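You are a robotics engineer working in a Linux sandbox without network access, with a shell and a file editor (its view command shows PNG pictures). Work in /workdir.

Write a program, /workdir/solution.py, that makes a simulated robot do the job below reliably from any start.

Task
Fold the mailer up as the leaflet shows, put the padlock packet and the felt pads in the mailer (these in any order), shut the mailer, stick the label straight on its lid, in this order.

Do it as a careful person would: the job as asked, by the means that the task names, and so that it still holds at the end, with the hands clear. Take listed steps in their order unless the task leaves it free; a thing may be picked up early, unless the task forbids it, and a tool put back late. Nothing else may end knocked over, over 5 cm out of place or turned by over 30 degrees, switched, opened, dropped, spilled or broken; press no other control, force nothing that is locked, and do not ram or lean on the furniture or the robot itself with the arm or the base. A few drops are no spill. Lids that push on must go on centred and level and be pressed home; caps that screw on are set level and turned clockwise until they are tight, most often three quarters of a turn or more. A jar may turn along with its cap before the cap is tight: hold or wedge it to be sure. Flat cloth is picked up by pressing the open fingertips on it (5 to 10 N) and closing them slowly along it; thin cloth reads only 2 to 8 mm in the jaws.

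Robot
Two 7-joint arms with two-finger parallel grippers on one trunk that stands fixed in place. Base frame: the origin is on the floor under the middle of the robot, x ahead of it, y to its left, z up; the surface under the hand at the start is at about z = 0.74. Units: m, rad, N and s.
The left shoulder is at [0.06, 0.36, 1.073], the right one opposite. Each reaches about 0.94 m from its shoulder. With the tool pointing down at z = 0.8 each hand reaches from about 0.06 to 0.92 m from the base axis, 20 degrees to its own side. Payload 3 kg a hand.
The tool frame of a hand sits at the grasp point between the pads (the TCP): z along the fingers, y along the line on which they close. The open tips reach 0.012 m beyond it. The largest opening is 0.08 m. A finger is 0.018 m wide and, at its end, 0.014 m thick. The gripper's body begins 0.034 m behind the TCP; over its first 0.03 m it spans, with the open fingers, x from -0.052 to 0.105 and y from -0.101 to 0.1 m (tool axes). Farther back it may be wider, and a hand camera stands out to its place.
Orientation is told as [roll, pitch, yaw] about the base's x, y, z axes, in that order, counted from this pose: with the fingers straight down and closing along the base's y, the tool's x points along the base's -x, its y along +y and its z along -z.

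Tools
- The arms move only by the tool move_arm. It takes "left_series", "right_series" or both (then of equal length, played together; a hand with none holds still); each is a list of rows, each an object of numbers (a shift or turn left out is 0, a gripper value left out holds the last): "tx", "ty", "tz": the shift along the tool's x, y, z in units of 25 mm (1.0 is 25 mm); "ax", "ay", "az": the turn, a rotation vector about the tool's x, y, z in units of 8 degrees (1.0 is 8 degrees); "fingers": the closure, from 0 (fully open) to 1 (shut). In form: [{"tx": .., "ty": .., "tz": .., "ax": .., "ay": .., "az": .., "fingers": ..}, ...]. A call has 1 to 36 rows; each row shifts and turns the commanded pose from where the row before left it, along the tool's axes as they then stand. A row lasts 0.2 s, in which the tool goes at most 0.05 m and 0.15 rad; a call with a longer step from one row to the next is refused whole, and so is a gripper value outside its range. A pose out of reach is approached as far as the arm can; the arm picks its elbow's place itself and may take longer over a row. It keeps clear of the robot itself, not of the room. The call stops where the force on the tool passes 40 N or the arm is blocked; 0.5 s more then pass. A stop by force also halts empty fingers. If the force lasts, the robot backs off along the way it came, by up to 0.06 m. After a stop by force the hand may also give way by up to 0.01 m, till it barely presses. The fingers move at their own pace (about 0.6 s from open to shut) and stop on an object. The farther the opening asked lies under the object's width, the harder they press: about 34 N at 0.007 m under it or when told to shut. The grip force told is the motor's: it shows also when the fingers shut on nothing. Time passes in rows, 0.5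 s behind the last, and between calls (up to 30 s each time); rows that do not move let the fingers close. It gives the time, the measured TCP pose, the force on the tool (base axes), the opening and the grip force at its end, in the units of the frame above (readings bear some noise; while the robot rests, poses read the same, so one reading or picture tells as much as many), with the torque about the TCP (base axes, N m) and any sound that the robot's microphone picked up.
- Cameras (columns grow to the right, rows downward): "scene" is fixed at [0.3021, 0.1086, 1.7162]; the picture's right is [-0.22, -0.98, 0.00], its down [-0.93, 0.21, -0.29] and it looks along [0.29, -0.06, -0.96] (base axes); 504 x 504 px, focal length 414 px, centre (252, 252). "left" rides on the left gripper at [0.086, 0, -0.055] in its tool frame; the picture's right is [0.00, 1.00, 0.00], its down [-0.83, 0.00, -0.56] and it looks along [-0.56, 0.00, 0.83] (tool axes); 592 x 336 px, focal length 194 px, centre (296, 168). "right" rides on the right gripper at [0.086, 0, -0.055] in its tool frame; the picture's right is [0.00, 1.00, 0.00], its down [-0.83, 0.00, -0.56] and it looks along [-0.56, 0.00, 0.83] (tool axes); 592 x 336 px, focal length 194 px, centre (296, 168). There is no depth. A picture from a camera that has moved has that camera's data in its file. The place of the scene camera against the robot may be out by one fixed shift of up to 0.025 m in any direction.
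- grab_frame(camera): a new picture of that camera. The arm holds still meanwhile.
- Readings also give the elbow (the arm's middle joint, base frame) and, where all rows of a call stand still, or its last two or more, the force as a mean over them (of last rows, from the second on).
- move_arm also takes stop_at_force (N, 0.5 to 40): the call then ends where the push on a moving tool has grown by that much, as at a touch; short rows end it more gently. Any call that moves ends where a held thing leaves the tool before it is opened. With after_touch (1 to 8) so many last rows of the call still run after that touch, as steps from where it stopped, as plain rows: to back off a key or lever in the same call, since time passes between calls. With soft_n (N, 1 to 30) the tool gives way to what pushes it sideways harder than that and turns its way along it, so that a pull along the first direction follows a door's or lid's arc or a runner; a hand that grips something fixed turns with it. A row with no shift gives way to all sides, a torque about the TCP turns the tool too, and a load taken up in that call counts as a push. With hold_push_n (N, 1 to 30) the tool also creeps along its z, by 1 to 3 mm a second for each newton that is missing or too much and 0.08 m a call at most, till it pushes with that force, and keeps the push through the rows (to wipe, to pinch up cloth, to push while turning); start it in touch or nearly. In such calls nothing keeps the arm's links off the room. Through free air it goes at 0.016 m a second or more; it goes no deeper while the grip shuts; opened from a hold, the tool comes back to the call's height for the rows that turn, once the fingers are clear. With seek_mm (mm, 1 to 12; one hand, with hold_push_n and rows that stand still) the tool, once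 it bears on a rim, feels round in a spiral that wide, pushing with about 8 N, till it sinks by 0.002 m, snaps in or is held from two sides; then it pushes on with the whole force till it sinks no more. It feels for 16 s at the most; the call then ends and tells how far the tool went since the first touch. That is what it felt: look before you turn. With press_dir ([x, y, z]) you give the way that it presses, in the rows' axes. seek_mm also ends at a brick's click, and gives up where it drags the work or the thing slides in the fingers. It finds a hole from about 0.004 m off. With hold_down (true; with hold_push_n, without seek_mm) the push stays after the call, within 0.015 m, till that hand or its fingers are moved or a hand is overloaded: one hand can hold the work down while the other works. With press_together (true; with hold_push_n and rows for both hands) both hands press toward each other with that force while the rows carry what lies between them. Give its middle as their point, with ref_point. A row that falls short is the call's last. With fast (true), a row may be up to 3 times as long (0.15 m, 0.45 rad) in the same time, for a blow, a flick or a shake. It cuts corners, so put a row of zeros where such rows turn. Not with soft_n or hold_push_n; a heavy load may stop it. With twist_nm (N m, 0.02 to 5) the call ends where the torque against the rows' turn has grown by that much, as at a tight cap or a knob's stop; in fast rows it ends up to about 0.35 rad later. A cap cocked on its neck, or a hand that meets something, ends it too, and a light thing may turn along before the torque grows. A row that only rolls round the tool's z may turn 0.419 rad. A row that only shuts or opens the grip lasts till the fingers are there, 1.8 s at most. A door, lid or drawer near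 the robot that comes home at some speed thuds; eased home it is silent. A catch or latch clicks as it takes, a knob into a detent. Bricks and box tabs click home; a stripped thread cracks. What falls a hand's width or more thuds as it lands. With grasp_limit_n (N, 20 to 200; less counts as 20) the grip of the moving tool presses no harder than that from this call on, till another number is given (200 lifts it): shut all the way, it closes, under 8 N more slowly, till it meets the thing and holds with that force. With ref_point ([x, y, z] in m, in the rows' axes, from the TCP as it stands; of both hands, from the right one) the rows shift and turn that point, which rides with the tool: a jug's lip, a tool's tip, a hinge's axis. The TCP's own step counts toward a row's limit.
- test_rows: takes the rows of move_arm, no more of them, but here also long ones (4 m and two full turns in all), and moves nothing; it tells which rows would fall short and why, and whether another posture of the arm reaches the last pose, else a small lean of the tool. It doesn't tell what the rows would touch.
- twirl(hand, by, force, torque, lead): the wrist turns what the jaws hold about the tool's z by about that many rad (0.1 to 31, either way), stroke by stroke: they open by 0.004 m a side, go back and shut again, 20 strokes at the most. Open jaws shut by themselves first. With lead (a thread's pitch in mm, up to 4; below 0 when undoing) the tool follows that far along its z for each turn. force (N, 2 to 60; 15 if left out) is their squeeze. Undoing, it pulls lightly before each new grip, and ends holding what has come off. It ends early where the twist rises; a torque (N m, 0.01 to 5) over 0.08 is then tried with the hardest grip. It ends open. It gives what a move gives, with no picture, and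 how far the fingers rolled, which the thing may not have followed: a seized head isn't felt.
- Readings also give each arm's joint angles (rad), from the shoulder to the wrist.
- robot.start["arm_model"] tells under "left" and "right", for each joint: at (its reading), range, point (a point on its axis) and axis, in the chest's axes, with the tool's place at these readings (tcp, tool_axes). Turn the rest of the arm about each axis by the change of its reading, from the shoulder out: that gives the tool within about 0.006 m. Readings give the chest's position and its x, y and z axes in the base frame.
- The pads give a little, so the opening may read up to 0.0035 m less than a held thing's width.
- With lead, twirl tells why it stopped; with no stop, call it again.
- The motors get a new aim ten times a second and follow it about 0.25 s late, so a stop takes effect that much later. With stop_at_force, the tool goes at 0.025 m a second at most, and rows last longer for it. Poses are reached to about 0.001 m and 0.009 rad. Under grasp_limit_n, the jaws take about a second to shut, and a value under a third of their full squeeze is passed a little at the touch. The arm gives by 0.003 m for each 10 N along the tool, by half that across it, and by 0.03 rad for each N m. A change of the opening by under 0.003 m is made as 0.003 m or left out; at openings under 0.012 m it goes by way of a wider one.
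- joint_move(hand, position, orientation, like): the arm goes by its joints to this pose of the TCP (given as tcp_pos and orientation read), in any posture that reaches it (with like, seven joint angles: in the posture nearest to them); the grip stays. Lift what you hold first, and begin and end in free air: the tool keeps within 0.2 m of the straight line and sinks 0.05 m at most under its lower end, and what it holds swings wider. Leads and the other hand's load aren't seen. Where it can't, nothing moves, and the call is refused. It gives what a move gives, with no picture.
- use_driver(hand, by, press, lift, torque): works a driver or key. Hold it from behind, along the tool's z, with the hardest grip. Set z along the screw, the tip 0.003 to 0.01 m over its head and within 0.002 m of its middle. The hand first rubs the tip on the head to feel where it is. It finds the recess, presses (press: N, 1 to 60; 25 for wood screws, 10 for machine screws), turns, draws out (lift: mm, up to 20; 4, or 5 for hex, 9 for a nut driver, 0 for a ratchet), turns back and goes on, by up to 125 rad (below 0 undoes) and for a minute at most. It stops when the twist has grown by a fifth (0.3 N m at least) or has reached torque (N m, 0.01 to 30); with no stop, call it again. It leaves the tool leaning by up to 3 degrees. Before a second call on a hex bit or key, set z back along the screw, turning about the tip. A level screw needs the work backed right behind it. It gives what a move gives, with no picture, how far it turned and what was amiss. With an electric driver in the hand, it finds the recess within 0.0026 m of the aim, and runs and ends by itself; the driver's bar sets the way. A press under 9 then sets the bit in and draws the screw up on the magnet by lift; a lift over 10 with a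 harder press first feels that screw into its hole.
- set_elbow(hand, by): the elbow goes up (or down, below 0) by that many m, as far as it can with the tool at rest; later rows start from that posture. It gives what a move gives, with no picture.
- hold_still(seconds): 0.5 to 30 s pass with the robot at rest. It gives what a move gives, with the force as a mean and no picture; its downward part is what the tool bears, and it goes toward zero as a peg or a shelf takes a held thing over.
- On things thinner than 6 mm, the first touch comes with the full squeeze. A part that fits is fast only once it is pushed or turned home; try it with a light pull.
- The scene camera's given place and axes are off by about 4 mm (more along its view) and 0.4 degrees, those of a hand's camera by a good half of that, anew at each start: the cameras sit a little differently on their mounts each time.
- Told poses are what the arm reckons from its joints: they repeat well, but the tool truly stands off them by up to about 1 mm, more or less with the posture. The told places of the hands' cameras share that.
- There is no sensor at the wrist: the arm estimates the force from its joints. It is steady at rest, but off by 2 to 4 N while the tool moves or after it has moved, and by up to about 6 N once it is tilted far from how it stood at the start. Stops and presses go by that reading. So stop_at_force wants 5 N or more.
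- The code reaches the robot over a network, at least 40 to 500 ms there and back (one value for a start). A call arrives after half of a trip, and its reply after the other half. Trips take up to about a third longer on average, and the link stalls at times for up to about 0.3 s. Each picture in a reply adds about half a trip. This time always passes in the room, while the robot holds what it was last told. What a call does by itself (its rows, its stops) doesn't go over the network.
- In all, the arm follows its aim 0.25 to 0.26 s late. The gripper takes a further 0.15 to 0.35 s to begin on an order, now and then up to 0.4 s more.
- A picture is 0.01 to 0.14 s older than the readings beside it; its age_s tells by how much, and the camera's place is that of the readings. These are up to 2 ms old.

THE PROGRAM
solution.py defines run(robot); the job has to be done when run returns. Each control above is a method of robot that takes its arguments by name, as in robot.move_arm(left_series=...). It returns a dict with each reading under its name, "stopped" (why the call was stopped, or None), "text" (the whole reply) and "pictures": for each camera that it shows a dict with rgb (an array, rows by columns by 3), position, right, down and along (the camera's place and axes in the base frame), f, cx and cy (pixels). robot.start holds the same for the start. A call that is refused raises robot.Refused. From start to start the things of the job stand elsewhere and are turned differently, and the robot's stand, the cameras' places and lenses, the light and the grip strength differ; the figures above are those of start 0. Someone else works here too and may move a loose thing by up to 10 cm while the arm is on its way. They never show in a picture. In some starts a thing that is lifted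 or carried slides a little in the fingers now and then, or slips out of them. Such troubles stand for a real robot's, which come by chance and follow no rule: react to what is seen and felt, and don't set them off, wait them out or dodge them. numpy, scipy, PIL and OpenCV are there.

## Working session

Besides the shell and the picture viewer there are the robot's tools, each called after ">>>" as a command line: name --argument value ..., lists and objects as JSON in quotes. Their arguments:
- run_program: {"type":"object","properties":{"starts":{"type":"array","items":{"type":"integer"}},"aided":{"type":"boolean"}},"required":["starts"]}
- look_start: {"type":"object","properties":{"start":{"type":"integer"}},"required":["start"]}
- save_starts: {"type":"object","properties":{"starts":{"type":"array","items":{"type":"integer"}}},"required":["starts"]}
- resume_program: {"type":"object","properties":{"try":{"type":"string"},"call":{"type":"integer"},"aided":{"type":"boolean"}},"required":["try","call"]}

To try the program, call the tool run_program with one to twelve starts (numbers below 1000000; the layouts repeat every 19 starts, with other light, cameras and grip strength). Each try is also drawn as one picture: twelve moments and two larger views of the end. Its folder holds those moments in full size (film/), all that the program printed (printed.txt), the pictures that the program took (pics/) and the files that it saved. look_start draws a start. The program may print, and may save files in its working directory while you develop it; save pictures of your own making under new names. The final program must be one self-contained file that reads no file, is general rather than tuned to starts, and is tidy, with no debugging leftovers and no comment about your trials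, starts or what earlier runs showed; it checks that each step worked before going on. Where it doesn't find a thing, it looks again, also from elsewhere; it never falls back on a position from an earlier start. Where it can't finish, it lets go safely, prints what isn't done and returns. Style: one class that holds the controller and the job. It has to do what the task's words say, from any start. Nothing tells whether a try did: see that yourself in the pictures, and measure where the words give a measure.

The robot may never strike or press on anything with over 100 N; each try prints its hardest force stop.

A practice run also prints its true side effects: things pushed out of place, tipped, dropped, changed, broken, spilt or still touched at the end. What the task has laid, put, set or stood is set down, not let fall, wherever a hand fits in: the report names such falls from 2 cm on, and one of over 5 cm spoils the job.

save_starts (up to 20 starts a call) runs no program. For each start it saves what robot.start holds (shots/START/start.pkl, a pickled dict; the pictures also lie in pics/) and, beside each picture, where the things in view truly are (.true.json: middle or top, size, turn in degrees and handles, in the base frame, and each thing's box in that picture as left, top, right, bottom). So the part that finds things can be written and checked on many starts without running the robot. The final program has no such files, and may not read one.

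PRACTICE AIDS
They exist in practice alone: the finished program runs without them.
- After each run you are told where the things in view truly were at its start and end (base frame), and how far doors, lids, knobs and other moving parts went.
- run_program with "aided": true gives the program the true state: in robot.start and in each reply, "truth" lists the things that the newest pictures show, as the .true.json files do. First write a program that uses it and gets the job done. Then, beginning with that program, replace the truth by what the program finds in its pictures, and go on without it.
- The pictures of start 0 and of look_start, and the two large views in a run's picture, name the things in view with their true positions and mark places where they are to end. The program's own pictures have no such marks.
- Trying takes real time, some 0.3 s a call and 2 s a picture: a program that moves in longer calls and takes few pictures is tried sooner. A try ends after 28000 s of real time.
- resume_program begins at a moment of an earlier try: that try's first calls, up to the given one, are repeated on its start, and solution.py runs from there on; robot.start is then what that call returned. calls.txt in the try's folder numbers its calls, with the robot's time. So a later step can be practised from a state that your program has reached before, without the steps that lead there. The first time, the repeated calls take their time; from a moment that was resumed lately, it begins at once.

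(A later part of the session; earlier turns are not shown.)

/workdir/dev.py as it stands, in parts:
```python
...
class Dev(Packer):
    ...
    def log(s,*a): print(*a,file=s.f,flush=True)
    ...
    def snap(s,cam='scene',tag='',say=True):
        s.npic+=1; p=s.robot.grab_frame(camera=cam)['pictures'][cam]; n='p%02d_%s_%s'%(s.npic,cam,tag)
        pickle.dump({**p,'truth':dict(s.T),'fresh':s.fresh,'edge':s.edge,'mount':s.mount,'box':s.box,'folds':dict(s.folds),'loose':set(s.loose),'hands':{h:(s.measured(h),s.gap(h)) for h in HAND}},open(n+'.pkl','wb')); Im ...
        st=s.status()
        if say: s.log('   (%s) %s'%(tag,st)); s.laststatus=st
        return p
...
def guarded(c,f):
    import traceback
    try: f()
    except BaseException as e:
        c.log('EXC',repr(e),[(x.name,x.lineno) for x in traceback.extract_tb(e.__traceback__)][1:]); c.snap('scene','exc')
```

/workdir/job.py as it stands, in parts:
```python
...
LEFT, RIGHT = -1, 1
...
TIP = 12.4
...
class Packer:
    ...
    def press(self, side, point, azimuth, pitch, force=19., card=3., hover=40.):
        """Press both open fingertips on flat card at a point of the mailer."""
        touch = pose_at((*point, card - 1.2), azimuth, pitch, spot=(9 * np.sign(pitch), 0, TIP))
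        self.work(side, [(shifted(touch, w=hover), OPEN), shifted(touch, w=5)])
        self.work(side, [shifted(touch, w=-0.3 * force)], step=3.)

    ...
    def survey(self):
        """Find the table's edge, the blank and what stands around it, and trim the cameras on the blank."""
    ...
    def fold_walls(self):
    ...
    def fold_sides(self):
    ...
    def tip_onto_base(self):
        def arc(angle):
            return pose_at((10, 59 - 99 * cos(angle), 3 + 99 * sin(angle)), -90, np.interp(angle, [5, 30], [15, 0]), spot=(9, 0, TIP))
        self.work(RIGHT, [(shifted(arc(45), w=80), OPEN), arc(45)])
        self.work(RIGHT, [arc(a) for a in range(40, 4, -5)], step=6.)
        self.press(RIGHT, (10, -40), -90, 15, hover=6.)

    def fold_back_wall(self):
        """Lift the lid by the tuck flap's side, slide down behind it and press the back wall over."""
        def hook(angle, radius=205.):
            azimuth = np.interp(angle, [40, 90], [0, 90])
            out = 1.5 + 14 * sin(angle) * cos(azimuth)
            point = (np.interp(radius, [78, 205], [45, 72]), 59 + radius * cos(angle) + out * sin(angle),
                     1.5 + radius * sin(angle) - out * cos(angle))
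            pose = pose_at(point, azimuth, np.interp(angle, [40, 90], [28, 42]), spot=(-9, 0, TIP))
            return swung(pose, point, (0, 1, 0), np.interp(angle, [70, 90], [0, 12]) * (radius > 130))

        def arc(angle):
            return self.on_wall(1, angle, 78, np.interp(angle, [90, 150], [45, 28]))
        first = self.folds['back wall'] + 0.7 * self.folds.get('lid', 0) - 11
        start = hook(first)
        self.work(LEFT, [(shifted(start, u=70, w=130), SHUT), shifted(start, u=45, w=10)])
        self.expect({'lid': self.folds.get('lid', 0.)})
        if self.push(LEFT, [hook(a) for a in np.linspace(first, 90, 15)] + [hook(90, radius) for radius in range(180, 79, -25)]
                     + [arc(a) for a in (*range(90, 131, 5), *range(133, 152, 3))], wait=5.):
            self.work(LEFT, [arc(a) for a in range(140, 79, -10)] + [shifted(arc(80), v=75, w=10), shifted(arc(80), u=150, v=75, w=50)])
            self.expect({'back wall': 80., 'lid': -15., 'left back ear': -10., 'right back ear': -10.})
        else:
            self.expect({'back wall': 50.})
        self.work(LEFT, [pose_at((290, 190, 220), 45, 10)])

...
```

```bash
cd /workdir && cat dev.py && cat t3.py && cat logs && cat fl.py
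```

```text
"""development harness: truth, logging, clearances, resume"""
import sys,pickle,os,json,itertools
sys.path.insert(0,'/workdir')
import numpy as np, cv2
from PIL import Image
import job
from job import *
SHORT={'front wall':'FW','back wall':'BW','lid':'LID','tuck flap':'TF','base':'base'}
for S,s_ in (('left','l'),('right','r')):
    for a,b in (('front ear','FE'),('back ear','BE'),('outer wall','OW'),('wall top','WT'),('inner wall','IW'),('lid wing','WG')): SHORT[S+' '+a]=s_+b
def boxpts(x,y,z,d=5):
    g=[np.linspace(a,b,max(2,int(abs(b-a)/d)+1)) for a,b in (x,y,z)]
    P=np.array(list(itertools.product(*g)))
    return P[np.any([(P[:,i]==g[i][0])|(P[:,i]==g[i][-1]) for i in range(3)],0)]
def cyl(r,z):
    return np.array([(r*cos(a),r*sin(a),zz) for a in range(0,360,10) for zz in np.arange(z[0],z[1]+1,8)])
FIX={'body':np.r_[boxpts((-21,21),(-100,100),(-50,-34)),boxpts((-29,29),(-100,100),(-100,-55))],'block':boxpts((-52,-28),(-18,18),(-83,-45)),
     'stalk':boxpts((30,75),(-10,10),(-78,-62)),'cam':boxpts((75,112),(-21,21),(-80,-47)),'link7':cyl(46,(-230,-105))}
def hand_parts(pose,gap):
    F=np.array([(x,gap/2+t*np.interp(z,[-34,-23,5,12.4],[24,24,14,13.5]),z) for x in (-9,-3,3,9) for t in (0,.5,1) for z in np.linspace(-34,12.4,17)])
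    R=axes(pose)
    return {k:P@R.T+pose[:3] for k,P in {**FIX,'f+':F,'f-':F*[1,-1,1]}.items()}
def poly_dist(P,poly):
    poly=np.array(poly,float); a=poly; b=np.roll(poly,-1,0); e=b-a
    t=np.clip(((P[:,None,:2]-a)*e).sum(2)/(e*e).sum(1),0,1)
    d=np.linalg.norm(P[:,None,:2]-a-t[...,None]*e,axis=2).min(1)
    cr=e[:,0]*(P[:,None,1]-a[:,1])-e[:,1]*(P[:,None,0]-a[:,0])
    d[(cr>=0).all(1)|(cr<=0).all(1)]=0
    return np.hypot(d,np.maximum(abs(P[:,2]-1.5)-1.5,0))
def clearance(pose,gap,frames,lim=4):
    out=[]
    for k,P in hand_parts(pose,gap).items():
        if P[:,2].min()<lim: out.append('%s/table %.0f'%(k,P[:,2].min()))
        for n,(R,t) in frames.items():
            d=poly_dist((P-t)@R,PANELS[n][3]).min()
            if d<lim: out.append('%s/%s %.0f'%(k,SHORT[n],d))
    return out
def hands_apart(a,ga,b,gb):
    from scipy.spatial import cKDTree
    A=hand_parts(a,ga);B=hand_parts(b,gb); T={k:cKDTree(P) for k,P in B.items()}
    return min((T[kb].query(P)[0].min(),ka,kb) for ka,P in A.items() for kb in B)
def arm_points(model,chest,q):
    """joint origins and axes in the bench frame"""
    R=np.eye(3);t=np.zeros(3);out=[]
    for P,A,at,qq in zip(model['point'],model['axis'],model['at'],q):
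        p=R@P+t; a=R@A; out.append((TO_BENCH@(p+chest-TABLE)*1000,TO_BENCH@a))
        Q=turn(a/np.linalg.norm(a),np.degrees(qq-at)); R=Q@R; t=Q@(t-p)+p
    return out
def arm_spheres(model,chest,q,pose,gap):
    J=arm_points(model,chest,q); S=[]
    def cap(n,a,b,r): S.extend((n,*(a+(b-a)*t),r) for t in np.linspace(0,1,8))
    el,a4=J[3]; wr,a6=J[5]; a5=J[4][1]*np.sign(J[4][1]@(wr-el)); z=axes(pose)[:,2]
    cap('elbow',el-60*a4,el+60*a4,60); cap('upper',J[1][0],J[2][0],60); cap('fore',wr-330*a5,wr-200*a5,58)
    cap('plate',wr-200*a5-50*a6,wr-85*a6,38); cap('l6',wr-80*a6,wr+20*a6,50); cap('l7',pose[:3]-125*z,pose[:3]-270*z,46)
    for k,P in hand_parts(pose,gap).items():
        if k!='link7': S.extend((k,*p,0) for p in P[::7])
    return [x[0] for x in S],np.array([x[1:] for x in S])
def arms_apart(A,B):
    D=np.linalg.norm(A[1][:,None,:3]-B[1][None,:,:3],axis=2)-A[1][:,None,3]-B[1][None,:,3]
    # margin to the controller's guard
    ka,kb=[np.array([{'body':0,'block':1,'cam':1,'stalk':1,'f+':1,'f-':1,'l7':2,'l6':3}.get(n,4) for n in X[0]]) for X in (A,B)]
    D=D-np.array([[0,0,40,58,50],[0,0,25,35,30],[40,25,20,20,20],[58,35,20,10,10],[50,30,20,10,10]])[ka][:,kb]
    i,j=np.unravel_index(D.argmin(),D.shape); return D.min(),A[0][i],B[0][j]
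def relative(pose,place):
    c,s=cos(place[2]),sin(place[2]); d=pose[:2]-place[:2]
    return np.r_[c*d[0]+s*d[1],-s*d[0]+c*d[1],pose[2],pose[3]-place[2],pose[4:]]
def bench(p): return TO_BENCH@(np.array(p)-TABLE)*1000
class Tap:
    def __init__(s,robot,dev): s.qf=open('calls.pkl','wb'); pickle.dump(('start',{},{a:b for a,b in robot.start.items() if a not in ('pictures','truth')}),s.qf); s.r=robot; s.d=dev; s.start=robot.start; s.Refused=robot.Refused
    def __getattr__(s,k):
        def call(**kw):
            rep=getattr(s.r,k)(**kw); s.d.calls+=1; s.d.note(rep)
            pickle.dump((k,kw,{a:b for a,b in rep.items() if a not in ('pictures','truth')}),s.qf); s.qf.flush(); return rep
        return call
def where():
    f=sys._getframe(1)
    while f.f_code.co_name in ('report','play','move','work','both','where','push','lift'): f=f.f_back
    return '%s:%d'%(f.f_code.co_name[:12],f.f_lineno)
def traced(cls,*names):
    for n in names:
        def wrap(s,*a,_f=getattr(Packer,n),_n=n,**k):
            r=_f(s,*a,**k); s.mark(_n+(' -> %s'%r if r is not None else '')+' '+s.status()); return r
        setattr(cls,n,wrap)
class Dev(Packer):
    KEEP=None
    def __init__(s,robot,resume=None,edge=None):
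        s.f=open('log.txt','w'); s.T={}; s.calls=0; s.npic=0; s.fresh=set(); s.quiet=False; s.model=robot.start.get('arm_model')
        super().__init__(Tap(robot,s))
        if resume:
            d=pickle.load(open('/workdir/runs/%s/state_%d.pkl'%resume,'rb')); s.__dict__.update(d); s.npic=0; s.told=d.get('told',dict(s.aim))
        s.note(robot.start)
    def mark(s,name):
        pickle.dump({k:v for k,v in s.__dict__.items() if k not in ('f','robot','reply','quiet')},open('state_%d.pkl'%s.calls,'wb'))
        s.log('== %s: call %d, t=%.0f'%(name,s.calls,s.reply['time']))
    def log(s,*a): print(*a,file=s.f,flush=True)
    def note(s,rep):
        t=rep.get('truth')
        if t is not None:
            t=t.get('things',[]) if isinstance(t,dict) else t
            s.fresh={x['name'] for x in t}
            for x in t: s.T[x['name']]=x
    def true_place(s,name='mailer'):
        m=s.T[name]; yaw=m['yaw']+90
        if name=='mailer':
            for n,sg in (('front wall',-1),('back wall',1)):
                if 'mailer '+n in s.fresh and 'mailer' not in s.fresh: pass
        return np.r_[bench(m['centre'])[:2],(yaw+180)%360-180]
    def true_folds(s): return {k[7:]:x['now'] for k,x in s.T.items() if 'now' in x and k[7:] in PANELS}
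    def true_frames(s):
        fr=panel_frames(s.true_place(),s.true_folds())
        return fr
    def status(s):
        if 'mailer' not in s.T: return ''
        o=' '.join('%s%s=%.0f'%('' if 'mailer '+k in s.fresh else '~',SHORT[k],a) for k,a in s.true_folds().items() if abs(a)>1.5)
        m=s.T['mailer']; ref=s.box if s.box is not None else np.zeros(3)
        r=relative(np.r_[bench(m['centre']),s.true_place()[2],0,0],ref)
        return o+' %sbox[%.0f %.0f %.0f|%.0f] t%s'%('' if 'mailer' in s.fresh else '~',*r[:4],m['tilt'])
    def play(s,goals,step,options):
        n=super().play(goals,step,options); s.report(list(goals[0]),n==len(goals) and 'out of reach' not in s.reply['text']); return n
    def report(s,paths,ok):
        if s.quiet and ok and max(np.linalg.norm(s.force(h)) for h in HAND)<32: return ok
        t='%5.1f %s'%(s.reply['time'],where())
        ref=s.box if s.box is not None else np.zeros(3)
        for h in paths:
            m=s.measured(h); e=m-s.told[h]
            t+=' %s[%.0f %.0f %.0f]'%(HAND[h][0].upper(),*relative(m,ref)[:3])
            if abs(e).max()>1.5: t+=' e[%.0f %.0f %.0f|%.0f]'%(*e[:3],abs(e[3:]).max())
            if np.linalg.norm(s.force(h))>4: t+=' F[%.0f %.0f %.0f]'%tuple(s.force(h))
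            if 0.5<s.gap(h)<78.5: t+=' g%.1f'%s.gap(h)+('/%.0fN'%s.reply[HAND[h]+'_grip_force'] if s.reply[HAND[h]+'_grip_force']>2 else '')
            if 'mailer' in s.T and s.T['mailer']['tilt']<3:
                c=clearance(m,s.gap(h),s.true_frames(),2.5)
                if c: t+=' {'+', '.join(c)+'}'
        d=arms_apart(*[arm_spheres(s.model[HAND[h]],np.array(s.reply['chest position']),s.reply[HAND[h]+'_joint angles'],s.measured(h),s.gap(h)) for h in HAND])
        if d[0]<8: t+=' ARMS %.0f %s/%s'%d
        for h in paths:
            q=np.array(s.reply[HAND[h]+'_joint angles']); r=np.array(s.model[HAND[h]]['range']); m=np.minimum(q-r[:,0],r[:,1]-q)
            if m.min()<0.15: t+=' LIM %s q%d=%.2f'%(HAND[h][0],m.argmin()+1,q[m.argmin()])
        if s.reply['stopped']: t+=' STOP '+str(s.reply['stopped'])[11:80]
        for l in s.reply['text'].split('\n'):
            k=l.split(':')[0]
            if not (k.startswith(('left_','right_','chest','time','stop')) or 'joints allow' in k): t+=' | '+l.replace('approached as far as the arm can','')[:130]
        st=s.status()
        if st!=getattr(s,'laststatus',None): t+='\n        '+st
        s.laststatus=st; s.log(t); return ok
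    def picture(s,side):
        p=remounted(s.snap(HAND[side],'L%d'%sys._getframe(2).f_lineno,False),s.mount[side]); return {**p,'side':side,'card':card_evidence(p,s.edge)}
    def look(s,*a,**k):
        m=super().look(*a,**k); s.log('   look@%d moved %.0f box'%(sys._getframe(1).f_lineno,m),s.box.round(0),'err',(s.box-s.true_place()).round(1),' '.join('%s:%.0f'%(SHORT[n],s.folds[n]) for n in sorted(s.loose) if 'ear' not in n),'|',s.status()); s.laststatus=s.status(); return m
    def swing(s,side,*a,**k):
        super().swing(side,*a,**k)
        if not s.quiet or s.reply['stopped']: s.log('   swing',HAND[side],np.round(s.reply[HAND[side]+'_joint angles'],1),s.reply['stopped'] or '')
    def snap(s,cam='scene',tag='',say=True):
        s.npic+=1; p=s.robot.grab_frame(camera=cam)['pictures'][cam]; n='p%02d_%s_%s'%(s.npic,cam,tag)
        pickle.dump({**p,'truth':dict(s.T),'fresh':s.fresh,'edge':s.edge,'mount':s.mount,'box':s.box,'folds':dict(s.folds),'loose':set(s.loose),'hands':{h:(s.measured(h),s.gap(h)) for h in HAND}},open(n+'.pkl','wb')); Image.fromarray(np.array(p['rgb'],np.uint8)).save(n+'.png')
        st=s.status()
        if say: s.log('   (%s) %s'%(tag,st)); s.laststatus=st
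        return p
    def tab(s,side=RIGHT):
        f=s.true_folds(); n=HAND[side]; a,b,c=[f[n+' '+k] for k in ('outer wall','wall top','inner wall')]
        p=np.array([98.3,1.5])
        for L,t in ((62.9,a),(6.9,a+b),(63.9,a+b+c)): p=p+L*np.array([cos(t),sin(t)])
        s.log('      TAB OW %.1f WT %.1f IW %.1f -> u %.1f w %.1f  FE %.1f BE %.1f FW %.1f BW %.1f %s'%(a,b,c,*p,f[n+' front ear'],f[n+' back ear'],f['front wall'],f['back wall'],''.join('~' for k in ('outer wall','wall top','inner wall') if 'mailer '+n+' '+k not in s.fresh)))

traced(Dev,'slide_to_edge','crease_walls','fold_back_wall','fold_front_wall','fold_walls','pinch_front_wall','fold_ears','raise_side_wall','pinch_flap','stand_lid','roll_inner_wall','fold_sides')
def guarded(c,f):
    import traceback
    try: f()
    except BaseException as e:
        c.log('EXC',repr(e),[(x.name,x.lineno) for x in traceback.extract_tb(e.__traceback__)][1:]); c.snap('scene','exc')
from fake import *
import sys,warnings; warnings.filterwarnings('ignore')
from t7 import layout,EDGE
def P(*a): return np.array(a,float)
class D(Dry):
    def look(s,*a,**k): return 0
    def watch(s,h):
        for k,Q in dev.hand_parts(s.robot.pose(h),s.robot.g[h]*1000).items():
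            for n,O,H in (('feeder',s.around[RIGHT],78),('board',s.around[LEFT],37)):
                Q_=Q[Q[:,2]<H+1]
                if len(Q_):
                    d=np.linalg.norm(Q_[::3,None,:2]-O[None],axis=2).min()
                    if d<8: s.near[h[0]+':'+k+'/'+n]=min(s.near.get(h[0]+':'+k+'/'+n,99),d)
    def move(s,paths,**kw): Packer.move(s,paths,**kw)
    def play(s,goals,step,options):
        paths=goals[0]; s.robot.watch=s.watch; s.near={}; s.robot.reset(); n=Packer.play(s,goals,step,options); w=s.robot.worst; o=''
        for h in paths:
            if w[HAND[h]][0]<0.06: o+=' %s:q%d'%(HAND[h][0],w[HAND[h]][1])
        if w['arms'][0]<8: o+=' arms %.0f %s/%s'%w['arms']
        if w['short']>1: o+=' SHORT %.0f'%w['short']
        if w['jump']>.6: o+=' jump'
        o+=''.join(' %s %.0f'%kv for kv in s.near.items())
        if o: s.out.append(dev.where()+o)
        return n
def one(s):
    c=D(Fake()); c.out=[]; c.box,F_,B=layout(s); c.around={LEFT:B,RIGHT:F_}; c.edge=EDGE[s]
    for h in HAND: c.swing(h,ABOVE_CORNER,ELBOW_OUT)
    c.fold_walls(); c.fold_sides()
    return c.out
if __name__=='__main__':
    from multiprocessing import Pool
    S=list(map(int,sys.argv[1:])) or range(19)
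    with Pool(2) as p: R=p.map(one,S)
    by={}
    for s,out in zip(S,R):
        for o in out: k,v=o.split(' ',1); by.setdefault(k,[]).append('%d{%s}'%(s,v))
    for k,v in sorted(by.items(),key=lambda kv:int(kv[0].split(':')[1])): print(k,len(v),' '.join(v)[:200])
#!/bin/bash
# logs of the newest run call
N=$(ls /workdir/runs | tail -1 | cut -c1-3); for R in /workdir/runs/${1:-$N}_*; do echo "#### $R"; cut -c1-${2:-260} $R/log.txt; done
from kin import *
import sys
run=sys.argv[1]; a,b=int(sys.argv[2]),int(sys.argv[3])
for i,(k,kw,r) in enumerate(calls(run)):
    if a<=i<=b and 'left_tcp_pos' in r:
        print(i,k[:5],[x[0]+str(len(v)) for x,v in kw.items() if 'series' in x],'t%.1f'%r['time'],*['%s %s F%s'%(h[0],(TO_BENCH@(np.array(r[h+'_tcp_pos'])-TABLE)*1000).round(1),(TO_BENCH@r[h+'_ft_force']).round(0)) for h in ('left','right')],(r.get('stopped') or '')[:400])
```

```bash
cd /workdir && export OMP_NUM_THREADS=1 OPENBLAS_NUM_THREADS=1 && sed -i 's/\*range(133, 152, 3))\], wait=5/*range(133, 146, 3))], wait=5/' job.py && timeout 300 python t3.py 8 9 12 6
cat > solution.py <<'E'
import sys; sys.path.insert(0,'/workdir')
from dev import *
def run(robot):
    c=Dev(robot); c.quiet=True
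    def f():
        c.survey(); c.log('edge',c.edge)
        c.fold_walls()
        c.fold_sides()
        c.snap()
    guarded(c,f)
E
```

```text
slide_to_edg:478 1 9{l:f+/board 5}
slide_to_edg:479 1 9{l:f+/board 4 l:f-/board 7}
fold_walls:523 1 8{r:q4}
fold_back_wa:625 4 8{arms -3 body/l7} 9{arms -3 body/l7} 12{arms -3 body/l7} 6{arms -3 body/l7}
fold_back_wa:627 4 8{arms -1 body/l7} 9{arms -1 body/l7 SHORT 4} 12{arms -1 body/l7} 6{arms -1 body/l7}
roll_inner_w:712 4 8{arms 3 l7/body} 9{arms 3 l7/body} 12{arms 3 l7/body} 6{arms 3 l7/body}
```

```bash
cd /workdir && export OMP_NUM_THREADS=1 OPENBLAS_NUM_THREADS=1 && python - <<'E'
s=open('job.py').read()
s=s.replace("np.interp(angle, [5, 30], [15, 0]), spot=(9, 0, TIP))","np.interp(angle, [5, 30], [18, 0]), spot=(9, 0, TIP))")
s=s.replace("self.press(RIGHT, (10, -40), -90, 15, hover=6.)","self.press(RIGHT, (10, -40), -90, 18, hover=6.)")
s=s.replace("np.interp(angle, [90, 150], [45, 28]))","np.interp(angle, [90, 150], [45, 32]))")
open('job.py','w').write(s)
E
timeout 300 python t3.py 8 9
```

```text
slide_to_edg:478 1 9{l:f+/board 5}
slide_to_edg:479 1 9{l:f+/board 4 l:f-/board 7}
fold_walls:523 1 8{r:q4}
fold_back_wa:625 2 8{arms 7 block/l7} 9{arms 7 block/l7}
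fold_back_wa:627 1 9{SHORT 4}
roll_inner_w:712 2 8{arms 3 l7/body} 9{arms 3 l7/body}
```

>>> run_program --starts '[8,9,12]' --aided true

```text
start 8: the program ran to its end; ended at 257 s after 105 calls; force stops 0; side effects: none; picture: runs/038_start8/film.png
truly, at the start (base frame, m): mailer middle [0.366, -0.046, 0.741], turned -103.0 degrees; padlock packet middle [0.405, 0.326, 0.765], turned -123.0 degrees; mailer inside top [0.37, -0.047, 0.743], turned -103.0 degrees; felt pads middle [0.485, 0.266, 0.763], turned -132.0 degrees; address label middle [0.494, -0.343, 0.815], turned -94.0 degrees; mailer right lid wing middle [0.516, -0.195, 0.741], turned to 0.0 degrees (shut 90.0, open 0.0); label feeder middle [0.534, -0.346, 0.777], turned -94.0 degrees; mailer right back ear middle [0.425, -0.185, 0.741], turned to 0.0 degrees (shut 90.0, open 0.0); mailer lid middle [0.541, -0.088, 0.741], turned to -0.0 degrees (shut 90.0, open 0.0); order board middle [0.445, 0.296, 0.747], turned -127.0 degrees; mailer back wall middle [0.454, -0.067, 0.741], turned to -0.0 degrees (shut 90.0, open 0.0); mailer right outer wall middle [0.336, -0.173, 0.741], turned to -0.0 degrees (shut 90.0, open 0.0); mailer tuck flap middle [0.624, -0.107, 0.741], turned to -0.0 degrees (shut 90.0, open 0.0); mailer right wall top middle [0.328, -0.206, 0.741], turned to 0.0 degrees (shut 90.0, open 0.0); mailer right inner wall middle [0.32, -0.24, 0.741], turned to 0.0 degrees (shut 90.0, open 0.0); mailer left inner wall middle [0.412, 0.148, 0.741], turned to 0.0 degrees (shut 90.0, open 0.0)
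truly, at the end (base frame, m): mailer middle [0.576, -0.127, 0.741], turned -139.0 degrees; padlock packet middle [0.405, 0.326, 0.765], turned -123.0 degrees; mailer inside top [0.579, -0.13, 0.743], turned -139.0 degrees; felt pads middle [0.485, 0.266, 0.763], turned -132.0 degrees; address label middle [0.494, -0.344, 0.815], turned -94.0 degrees; mailer right lid wing middle [0.565, -0.283, 0.85], turned to 0.4 degrees (shut 90.0, open 0.0); mailer tuck flap middle [0.678, -0.246, 0.921], turned to -1.0 degrees (shut 90.0, open 0.0); mailer left front ear middle [0.616, 0.013, 0.762], turned to 0.1 degrees (shut 90.0, open 0.0); mailer lid middle [0.648, -0.211, 0.85], turned to -13.3 degrees (shut 90.0, open 0.0); mailer left inner wall middle [0.727, 0.003, 0.742], turned to -0.4 degrees (shut 90.0, open 0.0); mailer left wall top middle [0.701, -0.02, 0.742], turned to -0.2 degrees (shut 90.0, open 0.0); mailer left lid wing middle [0.732, -0.139, 0.85], turned to 1.4 degrees (shut 90.0, open 0.0); label feeder middle [0.534, -0.346, 0.777], turned -94.0 degrees; mailer left outer wall middle [0.675, -0.043, 0.742], turned to 0.3 degrees (shut 90.0, open 0.0); mailer right back ear middle [0.529, -0.258, 0.77], turned to 1.4 degrees (shut 90.0, open 0.0); mailer left back ear middle [0.713, -0.101, 0.77], turned to -0.9 degrees (shut 90.0, open 0.0)
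truly, parts that move: mailer right lid wing turns from 90 (shut) to 0 (open) degrees: 0 at the start, 0 to 0.4 on the way, 0.4 at the end; mailer right back ear turns from 90 (shut) to 0 (open) degrees: 0 at the start, -7.9 to 2.4 on the way, 1.4 at the end; mailer lid turns from 90 (shut) to 0 (open) degrees: -0 at the start, -31.7 to 3.5 on the way, -13.3 at the end; mailer back wall turns from 90 (shut) to 0 (open) degrees: -0 at the start, -0 to 138.7 on the way, 70.8 at the end; mailer right outer wall turns from 90 (shut) to 0 (open) degrees: -0 at the start, -0 to 1.8 on the way, 0.3 at the end; mailer tuck flap turns from 90 (shut) to 0 (open) degrees: -0 at the start, -1.3 to 0.2 on the way, -1 at the end; mailer right wall top turns from 90 (shut) to 0 (open) degrees: 0 at the start, -0.7 to 0 on the way, -0.4 at the end; mailer right inner wall turns from 90 (shut) to 0 (open) degrees: 0 at the start, 0 to 0 on the way, 0 at the end

start 9: the program ran to its end; ended at 120 s after 53 calls; force stops 0; side effects: none; picture: runs/038_start9/film.png
truly, at the start (base frame, m): mailer middle [0.476, -0.071, 0.741], turned -58.0 degrees; padlock packet middle [0.472, 0.295, 0.765], turned -158.0 degrees; mailer inside top [0.479, -0.068, 0.743], turned -58.0 degrees; felt pads middle [0.502, 0.199, 0.763], turned -167.0 degrees; address label middle [0.54, -0.449, 0.815], turned -75.0 degrees; mailer right inner wall middle [0.582, -0.239, 0.741], turned to 0.0 degrees (shut 90.0, open 0.0); mailer right wall top middle [0.564, -0.21, 0.741], turned to 0.0 degrees (shut 90.0, open 0.0); mailer right outer wall middle [0.545, -0.18, 0.741], turned to -0.0 degrees (shut 90.0, open 0.0); mailer right front ear middle [0.465, -0.221, 0.741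], turned to -0.0 degrees (shut 90.0, open 0.0); mailer left lid wing middle [0.569, 0.119, 0.741], turned to 0.0 degrees (shut 90.0, open 0.0); label feeder middle [0.579, -0.438, 0.777], turned -75.0 degrees; mailer tuck flap middle [0.7, 0.071, 0.741], turned to -0.0 degrees (shut 90.0, open 0.0); mailer right back ear middle [0.616, -0.125, 0.741], turned to 0.0 degrees (shut 90.0, open 0.0); order board middle [0.487, 0.247, 0.747], turned -162.0 degrees; mailer lid middle [0.628, 0.025, 0.741], turned to -0.0 degrees (shut 90.0, open 0.0); mailer front wall middle [0.4, -0.119, 0.741], turned to 0.0 degrees (shut 90.0, open 0.0)
truly, at the end (base frame, m): mailer middle [0.406, -0.118, 0.741], turned -90.0 degrees; padlock packet middle [0.472, 0.295, 0.765], turned -158.0 degrees; mailer inside top [0.41, -0.118, 0.743], turned -90.0 degrees; felt pads middle [0.502, 0.199, 0.763], turned -167.0 degrees; address label middle [0.54, -0.449, 0.815], turned -75.0 degrees; mailer right lid wing middle [0.507, -0.228, 0.854], turned to 0.3 degrees (shut 90.0, open 0.0); mailer right front ear middle [0.323, -0.239, 0.761], turned to 0.0 degrees (shut 90.0, open 0.0); mailer right back ear middle [0.473, -0.239, 0.771], turned to -0.8 degrees (shut 90.0, open 0.0); mailer right wall top middle [0.406, -0.283, 0.742], turned to -0.0 degrees (shut 90.0, open 0.0); mailer right outer wall middle [0.406, -0.248, 0.742], turned to 0.1 degrees (shut 90.0, open 0.0); mailer right inner wall middle [0.406, -0.317, 0.742], turned to 0.0 degrees (shut 90.0, open 0.0); mailer lid middle [0.507, -0.118, 0.854], turned to -13.2 degrees (shut 90.0, open 0.0); mailer left lid wing middle [0.507, -0.008, 0.854], turned to 0.0 degrees (shut 90.0, open 0.0); mailer tuck flap middle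 [0.546, -0.118, 0.929], turned to -1.3 degrees (shut 90.0, open 0.0); mailer front wall middle [0.323, -0.118, 0.761], turned to 39.3 degrees (shut 90.0, open 0.0); mailer back wall middle [0.472, -0.118, 0.772], turned to 75.8 degrees (shut 90.0, open 0.0)
truly, parts that move: mailer right inner wall turns from 90 (shut) to 0 (open) degrees: 0 at the start, 0 to 0.1 on the way, 0 at the end; mailer right wall top turns from 90 (shut) to 0 (open) degrees: 0 at the start, 0 to 0 on the way, -0 at the end; mailer right outer wall turns from 90 (shut) to 0 (open) degrees: -0 at the start, -0 to 1.2 on the way, 0.1 at the end; mailer right front ear turns from 90 (shut) to 0 (open) degrees: -0 at the start, -0 to -0 on the way, 0 at the end; mailer left lid wing turns from 90 (shut) to 0 (open) degrees: 0 at the start, 0 to 0 on the way, 0 at the end; mailer tuck flap turns from 90 (shut) to 0 (open) degrees: -0 at the start, -1.3 to 0.1 on the way, -1.3 at the end; mailer right back ear turns from 90 (shut) to 0 (open) degrees: 0 at the start, -8.2 to 0.2 on the way, -0.8 at the end; mailer lid turns from 90 (shut) to 0 (open) degrees: -0 at the start, -31.7 to 3.3 on the way, -13.2 at the end

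start 12: the program ran to its end; ended at 240 s after 107 calls; force stops 4, the hardest at 44 N; side effects: none; picture: runs/038_start12/film.png
truly, at the start (base frame, m): mailer middle [0.459, -0.032, 0.741], turned -75.0 degrees; padlock packet middle [0.526, 0.414, 0.765], turned -158.0 degrees; mailer inside top [0.463, -0.031, 0.743], turned -75.0 degrees; felt pads middle [0.557, 0.319, 0.763], turned -167.0 degrees; address label middle [0.538, -0.323, 0.815], turned -119.0 degrees; order board middle [0.541, 0.366, 0.747], turned -162.0 degrees; mailer left inner wall middle [0.406, 0.16, 0.741], turned to 0.0 degrees (shut 90.0, open 0.0); label feeder middle [0.573, -0.342, 0.777], turned -119.0 degrees; mailer left wall top middle [0.415, 0.127, 0.741], turned to 0.0 degrees (shut 90.0, open 0.0); mailer right inner wall middle [0.512, -0.224, 0.741], turned to 0.0 degrees (shut 90.0, open 0.0); mailer right wall top middle [0.503, -0.191, 0.741], turned to 0.0 degrees (shut 90.0, open 0.0); mailer left back ear middle [0.513, 0.108, 0.741], turned to 0.0 degrees (shut 90.0, open 0.0); mailer left outer wall middle [0.424, 0.093, 0.741], turned to -0.0 degrees (shut 90.0, open 0.0); mailer right back ear middle [0.577, -0.125, 0.741], turned to 0.0 degrees (shut 90.0, open 0.0); mailer right outer wall middle [0.493, -0.157, 0.741], turned to -0.0 degrees (shut 90.0, open 0.0); mailer right lid wing middle [0.662, -0.091, 0.741], turned to 0.0 degrees (shut 90.0, open 0.0)
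truly, at the end (base frame, m): mailer middle [0.475, -0.049, 0.741], turned -97.0 degrees; padlock packet middle [0.526, 0.414, 0.765], turned -158.0 degrees; mailer inside top [0.479, -0.049, 0.743], turned -97.0 degrees; felt pads middle [0.557, 0.319, 0.763], turned -167.0 degrees; address label middle [0.538, -0.323, 0.815], turned -119.0 degrees; mailer right lid wing middle [0.575, -0.172, 0.849], turned to 0.2 degrees (shut 90.0, open 0.0); mailer tuck flap middle [0.635, -0.068, 0.918], turned to -1.2 degrees (shut 90.0, open 0.0); mailer left lid wing middle [0.601, 0.047, 0.848], turned to 0.0 degrees (shut 90.0, open 0.0); mailer lid middle [0.588, -0.062, 0.848], turned to -12.5 degrees (shut 90.0, open 0.0); mailer right back ear middle [0.53, -0.177, 0.769], turned to -0.8 degrees (shut 90.0, open 0.0); mailer left inner wall middle [0.498, 0.149, 0.742], turned to -0.1 degrees (shut 90.0, open 0.0); mailer right front ear middle [0.396, -0.161, 0.771], turned to -8.2 degrees (shut 90.0, open 0.0); label feeder middle [0.573, -0.342, 0.777], turned -119.0 degrees; mailer right wall top middle [0.455, -0.212, 0.742], turned to -0.0 degrees (shut 90.0, open 0.0); mailer left wall top middle [0.494, 0.115, 0.742], turned to -0.1 degrees (shut 90.0, open 0.0); mailer left front ear middle [0.425, 0.079, 0.771], turned to -8.2 degrees (shut 90.0, open 0.0)
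truly, parts that move: mailer left inner wall turns from 90 (shut) to 0 (open) degrees: 0 at the start, -0.1 to 0 on the way, -0.1 at the end; mailer left wall top turns from 90 (shut) to 0 (open) degrees: 0 at the start, -0.1 to 0 on the way, -0.1 at the end; mailer right inner wall turns from 90 (shut) to 0 (open) degrees: 0 at the start, 0 to 0.1 on the way, -0 at the end; mailer right wall top turns from 90 (shut) to 0 (open) degrees: 0 at the start, -0.1 to 0 on the way, -0 at the end; mailer left back ear turns from 90 (shut) to 0 (open) degrees: 0 at the start, -7.1 to 0.2 on the way, -0.7 at the end; mailer left outer wall turns from 90 (shut) to 0 (open) degrees: -0 at the start, -0 to 0.8 on the way, 0.1 at the end; mailer right back ear turns from 90 (shut) to 0 (open) degrees: 0 at the start, -7.1 to 0.4 on the way, -0.8 at the end; mailer right outer wall turns from 90 (shut) to 0 (open) degrees: -0 at the start, -0 to 1.1 on the way, 0 at the end
```

```bash
cd /workdir && ./logs 038 300
```

```text
#### /workdir/runs/038_start12
edge 308.0
   look@474 moved 0 box [ 32. 458.  16.] err [-0.3 -1.1  0.6]  |  box[1 1 1|-1] t0
   look@474 moved 1 box [ 40. 406.   0.] err [-0.4 -0.2  0.2]  |  box[0 0 1|-0] t0
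== slide_to_edge  box[0 0 1|-0] t0: call 18, t=28
   look@491 moved 1 box [ 39. 405.   0.] err [-1.4 -1.2  0.1]  |  box[1 1 1|-0] t0
   look@503 moved 4 box [ 37. 409.  -1.] err [-0.7 -7.3  0.2] BW:29 base:29 FW:38 | ~BW=28 ~FW=40 box[1 7 30|-0] t28
== crease_walls -> True ~BW=28 ~FW=40 box[1 7 30|-0] t28: call 37, t=69
   look@519 moved 2 box [ 37. 411.  -1.] err [-0.9  2.9  0.1] BW:27 FW:37 | BW=27 FW=39 box[1 -3 1|-0] t0
== fold_back_wall BW=75 LID=-12 FW=39 box[1 -3 1|1] t0: call 49, t=111
   look@526 moved 4 box [ 36. 406.  -0.] err [-1.8 -1.3 -0.5] BW:73 FW:39 LID:-10 | ~BW=75 LID=-12 ~FW=39 box[2 1 1|0] t0
143.7 fold_front_w:645 L[-35 -20 40] F[-0 0 6] {f+/FW 1, f-/FW 1} STOP row 11 (left hand): the force on the tool passed its limit at 44 N (t
        rFE=-15 BW=73 ~LID=-12 FW=143 lFE=-15 box[4 13 1|-2] t0
== fold_front_wall rFE=-3 BW=72 LID=-12 FW=80 lFE=-3 box[4 24 1|-3] t0: call 64, t=148
   look@537 moved 24 box [ 39. 429.  -3.] err [-0.7 -1.   0.2] BW:73 FW:81 LID:-9 | rFE=-3 ~BW=72 LID=-12 ~FW=80 lFE=-3 box[1 1 1|-0] t0
170.2 fold_front_w:645 L[-36 -23 41] F[0 -1 4] {f+/FW 1, f-/FW 1} STOP row 10 (left hand): the force on the tool passed its limit at 42 N (t
        rFE=-14 BW=71 ~LID=-12 FW=143 lFE=-14 box[2 9 1|-1] t0
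== fold_front_wall rFE=-6 BW=70 ~LID=-12 FW=83 lFE=-6 box[3 19 1|-2] t0: call 77, t=177
   look@537 moved 18 box [ 42. 446.  -5.] err [-0.9 -1.5  0.1] BW:71 FW:84 LID:-13 | rFE=-6 ~BW=70 LID=-12 ~FW=83 lFE=-6 box[1 2 1|-0] t0
199.3 fold_front_w:645 L[-37 -22 42] F[-1 -2 5] {f+/FW 1, f-/FW 1} STOP row 10 (left hand): the force on the tool passed its limit at 42 N (t
        rFE=-17 BW=70 ~LID=-12 FW=144 lFE=-17 box[2 8 1|-1] t0
== fold_front_wall rFE=-7 BW=69 ~LID=-12 FW=85 lFE=-7 box[3 14 1|-1] t0: call 90, t=206
   look@537 moved 13 box [ 44. 459.  -6.] err [-1.8 -0.8  0.2] BW:71 FW:86 LID:-15 | rFE=-7 ~BW=69 LID=-12 ~FW=85 lFE=-7 box[2 1 1|-0] t0
228.6 fold_front_w:645 L[-36 -22 41] F[-1 0 6] {f+/FW 1, f-/FW 1} STOP row 10 (left hand): the force on the tool passed its limit at 41 N (t
        rFE=-19 BW=69 ~LID=-12 FW=145 lFE=-19 box[3 8 1|-0] t0
== fold_front_wall rFE=-8 BW=69 ~LID=-12 FW=86 lFE=-8 box[3 16 1|-1] t0: call 103, t=235
   look@537 moved 15 box [ 47. 474.  -7.] err [-1.6 -0.8  0.3] BW:70 FW:86 LID:-15 | rFE=-8 ~BW=69 LID=-12 ~FW=86 lFE=-8 box[2 1 1|-0] t0
EXC Trouble('the front wall does not stand') [('f', 7), ('wrap', 82), ('fold_walls', 540)]
   (exc) rFE=-8 ~BW=69 LID=-12 ~FW=86 lFE=-8 box[2 1 1|-0] t0
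#### /workdir/runs/038_start8
edge 210.0
   look@474 moved 0 box [ 46. 366. -13.] err [ 0.1  0.3 -0.2]  |  box[-0 -0 1|0] t0
   look@474 moved 1 box [ 40. 308.   0.] err [0.1 0.3 0.1]  |  box[-0 -0 2|-0] t0
== slide_to_edge  box[-0 -0 2|-0] t0: call 18, t=26
   look@491 moved 1 box [ 39. 308.  -0.] err [-0.8 -0.4 -0. ]  |  box[1 0 1|0] t0
 37.4 bend_front_c:588 L[-44 -139 18] | left hand out of reach, : row 8 (row 8: the arm would meet the robot's body; short by 0.019 m and 0.0 rad)
         box[0 0 1|-0] t0
   look@503 moved 4 box [ 38. 311.  -1.] err [ 0.4 -7.   0.3] BW:30 base:30 FW:38 | ~BW=28 ~FW=39 box[-1 7 30|-0] t28
== crease_walls -> True ~BW=28 ~FW=39 box[-1 7 30|-0] t28: call 37, t=65
   look@519 moved 2 box [ 37. 310.  -1.] err [-1.3 -0.2  0.2] BW:27 FW:40 | BW=27 FW=38 box[1 0 1|-0] t0
== fold_back_wall LID=-13 BW=75 FW=38 box[0 -2 1|1] t0: call 49, t=105
   look@526 moved 14 box [ 49. 302.  -1.] err [-1.1  0.3  0.1] BW:75 FW:39 LID:-14 | LID=-13 ~BW=74 ~FW=38 box[1 -0 2|-0] t0
122.7 hold_outer_w:635 R[179 21 69] LIM r q4=3.03 | right hand out of reach, : row 8 (row 8: joint 4 at its end (1 is at the shoulder); short by 0.025 m and 0.0 rad)
        LID=-13 BW=74 FW=38 box[1 -0 2|-0] t0
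123.9 hold_outer_w:635 R[179 21 67] LIM r q4=3.03 | right hand out of reach, : row 1 (row 1: joint 4 at its end (1 is at the shoulder); short by 0.024 m and 0.0 rad)
== fold_front_wall LID=-13 BW=69 FW=38 box[11 92 1|-7] t0: call 65, t=153
   look@537 moved 94 box [ 60. 394.  -8.] err [-0.9  0.3  0.1] BW:69 FW:41 LID:-16 | LID=-13 ~BW=69 ~FW=38 box[1 -0 1|-0] t0
== fold_front_wall LID=-13 BW=67 FW=38 box[11 91 1|-8] t0: call 77, t=186
   look@537 moved 93 box [ 83. 483. -16.] err [-1.1  0.3  0.4] BW:68 FW:38 LID:-16 | LID=-13 ~BW=67 ~FW=38 box[1 -0 1|-0] t0
== fold_front_wall LID=-13 BW=70 FW=38 box[3 56 1|-16] t0: call 89, t=219
   look@537 moved 65 box [100. 537. -32.] err [-1.4  0.7 -0.2] BW:70 FW:39 LID:-13 | LID=-13 ~BW=70 ~FW=38 box[2 0 1|0] t0
== fold_front_wall LID=-13 BW=71 FW=44 box[2 48 1|-17] t0: call 101, t=252
   look@537 moved 59 box [126. 577. -49.] err [-0.8  0.7 -0.3] BW:71 FW:45 LID:-14 | LID=-13 ~BW=71 ~FW=44 box[1 0 1|0] t0
EXC Trouble('the front wall does not stand') [('f', 7), ('wrap', 82), ('fold_walls', 540)]
   (exc) LID=-13 ~BW=71 ~FW=44 box[1 0 1|0] t0
#### /workdir/runs/038_start9
edge 308.0
   look@474 moved 0 box [ 72. 476.  32.] err [ 1.1 -0.   0.3]  |  box[-1 1 1|-0] t0
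   look@474 moved 2 box [122. 406.   0.] err [ 0.8 -0.2  0.3]  |  box[-1 0 2|-0] t0
== slide_to_edge  box[-1 0 2|-0] t0: call 18, t=30
   look@491 moved 1 box [122. 407.   0.] err [1.5 0.6 0.3]  |  box[-1 -1 1|-0] t0
   look@503 moved 4 box [120. 408.  -1.] err [ 0.6 -6.6  0.4] BW:27 base:27 FW:38 | ~FW=40 ~BW=28 box[-1 7 30|-0] t28
== crease_walls -> True ~FW=40 ~BW=28 box[-1 7 30|-0] t28: call 37, t=71
   look@519 moved 0 box [119. 409.  -1.] err [1.3 1.6 0.4] BW:27 FW:35 | FW=39 BW=26 box[-1 -2 1|-0] t0
== fold_back_wall LID=-13 FW=39 BW=76 box[-1 -3 1|1] t0: call 49, t=115
EXC Refused('it found no way there; nothing moved') [('f', 7), ('wrap', 82), ('fold_walls', 524), ('swing', 150), ('swing', 386), ('call', 72), ('call', 67), ('_answer', 53)]
   (exc) LID=-13 FW=39 BW=76 box[-1 -3 1|1] t0
```

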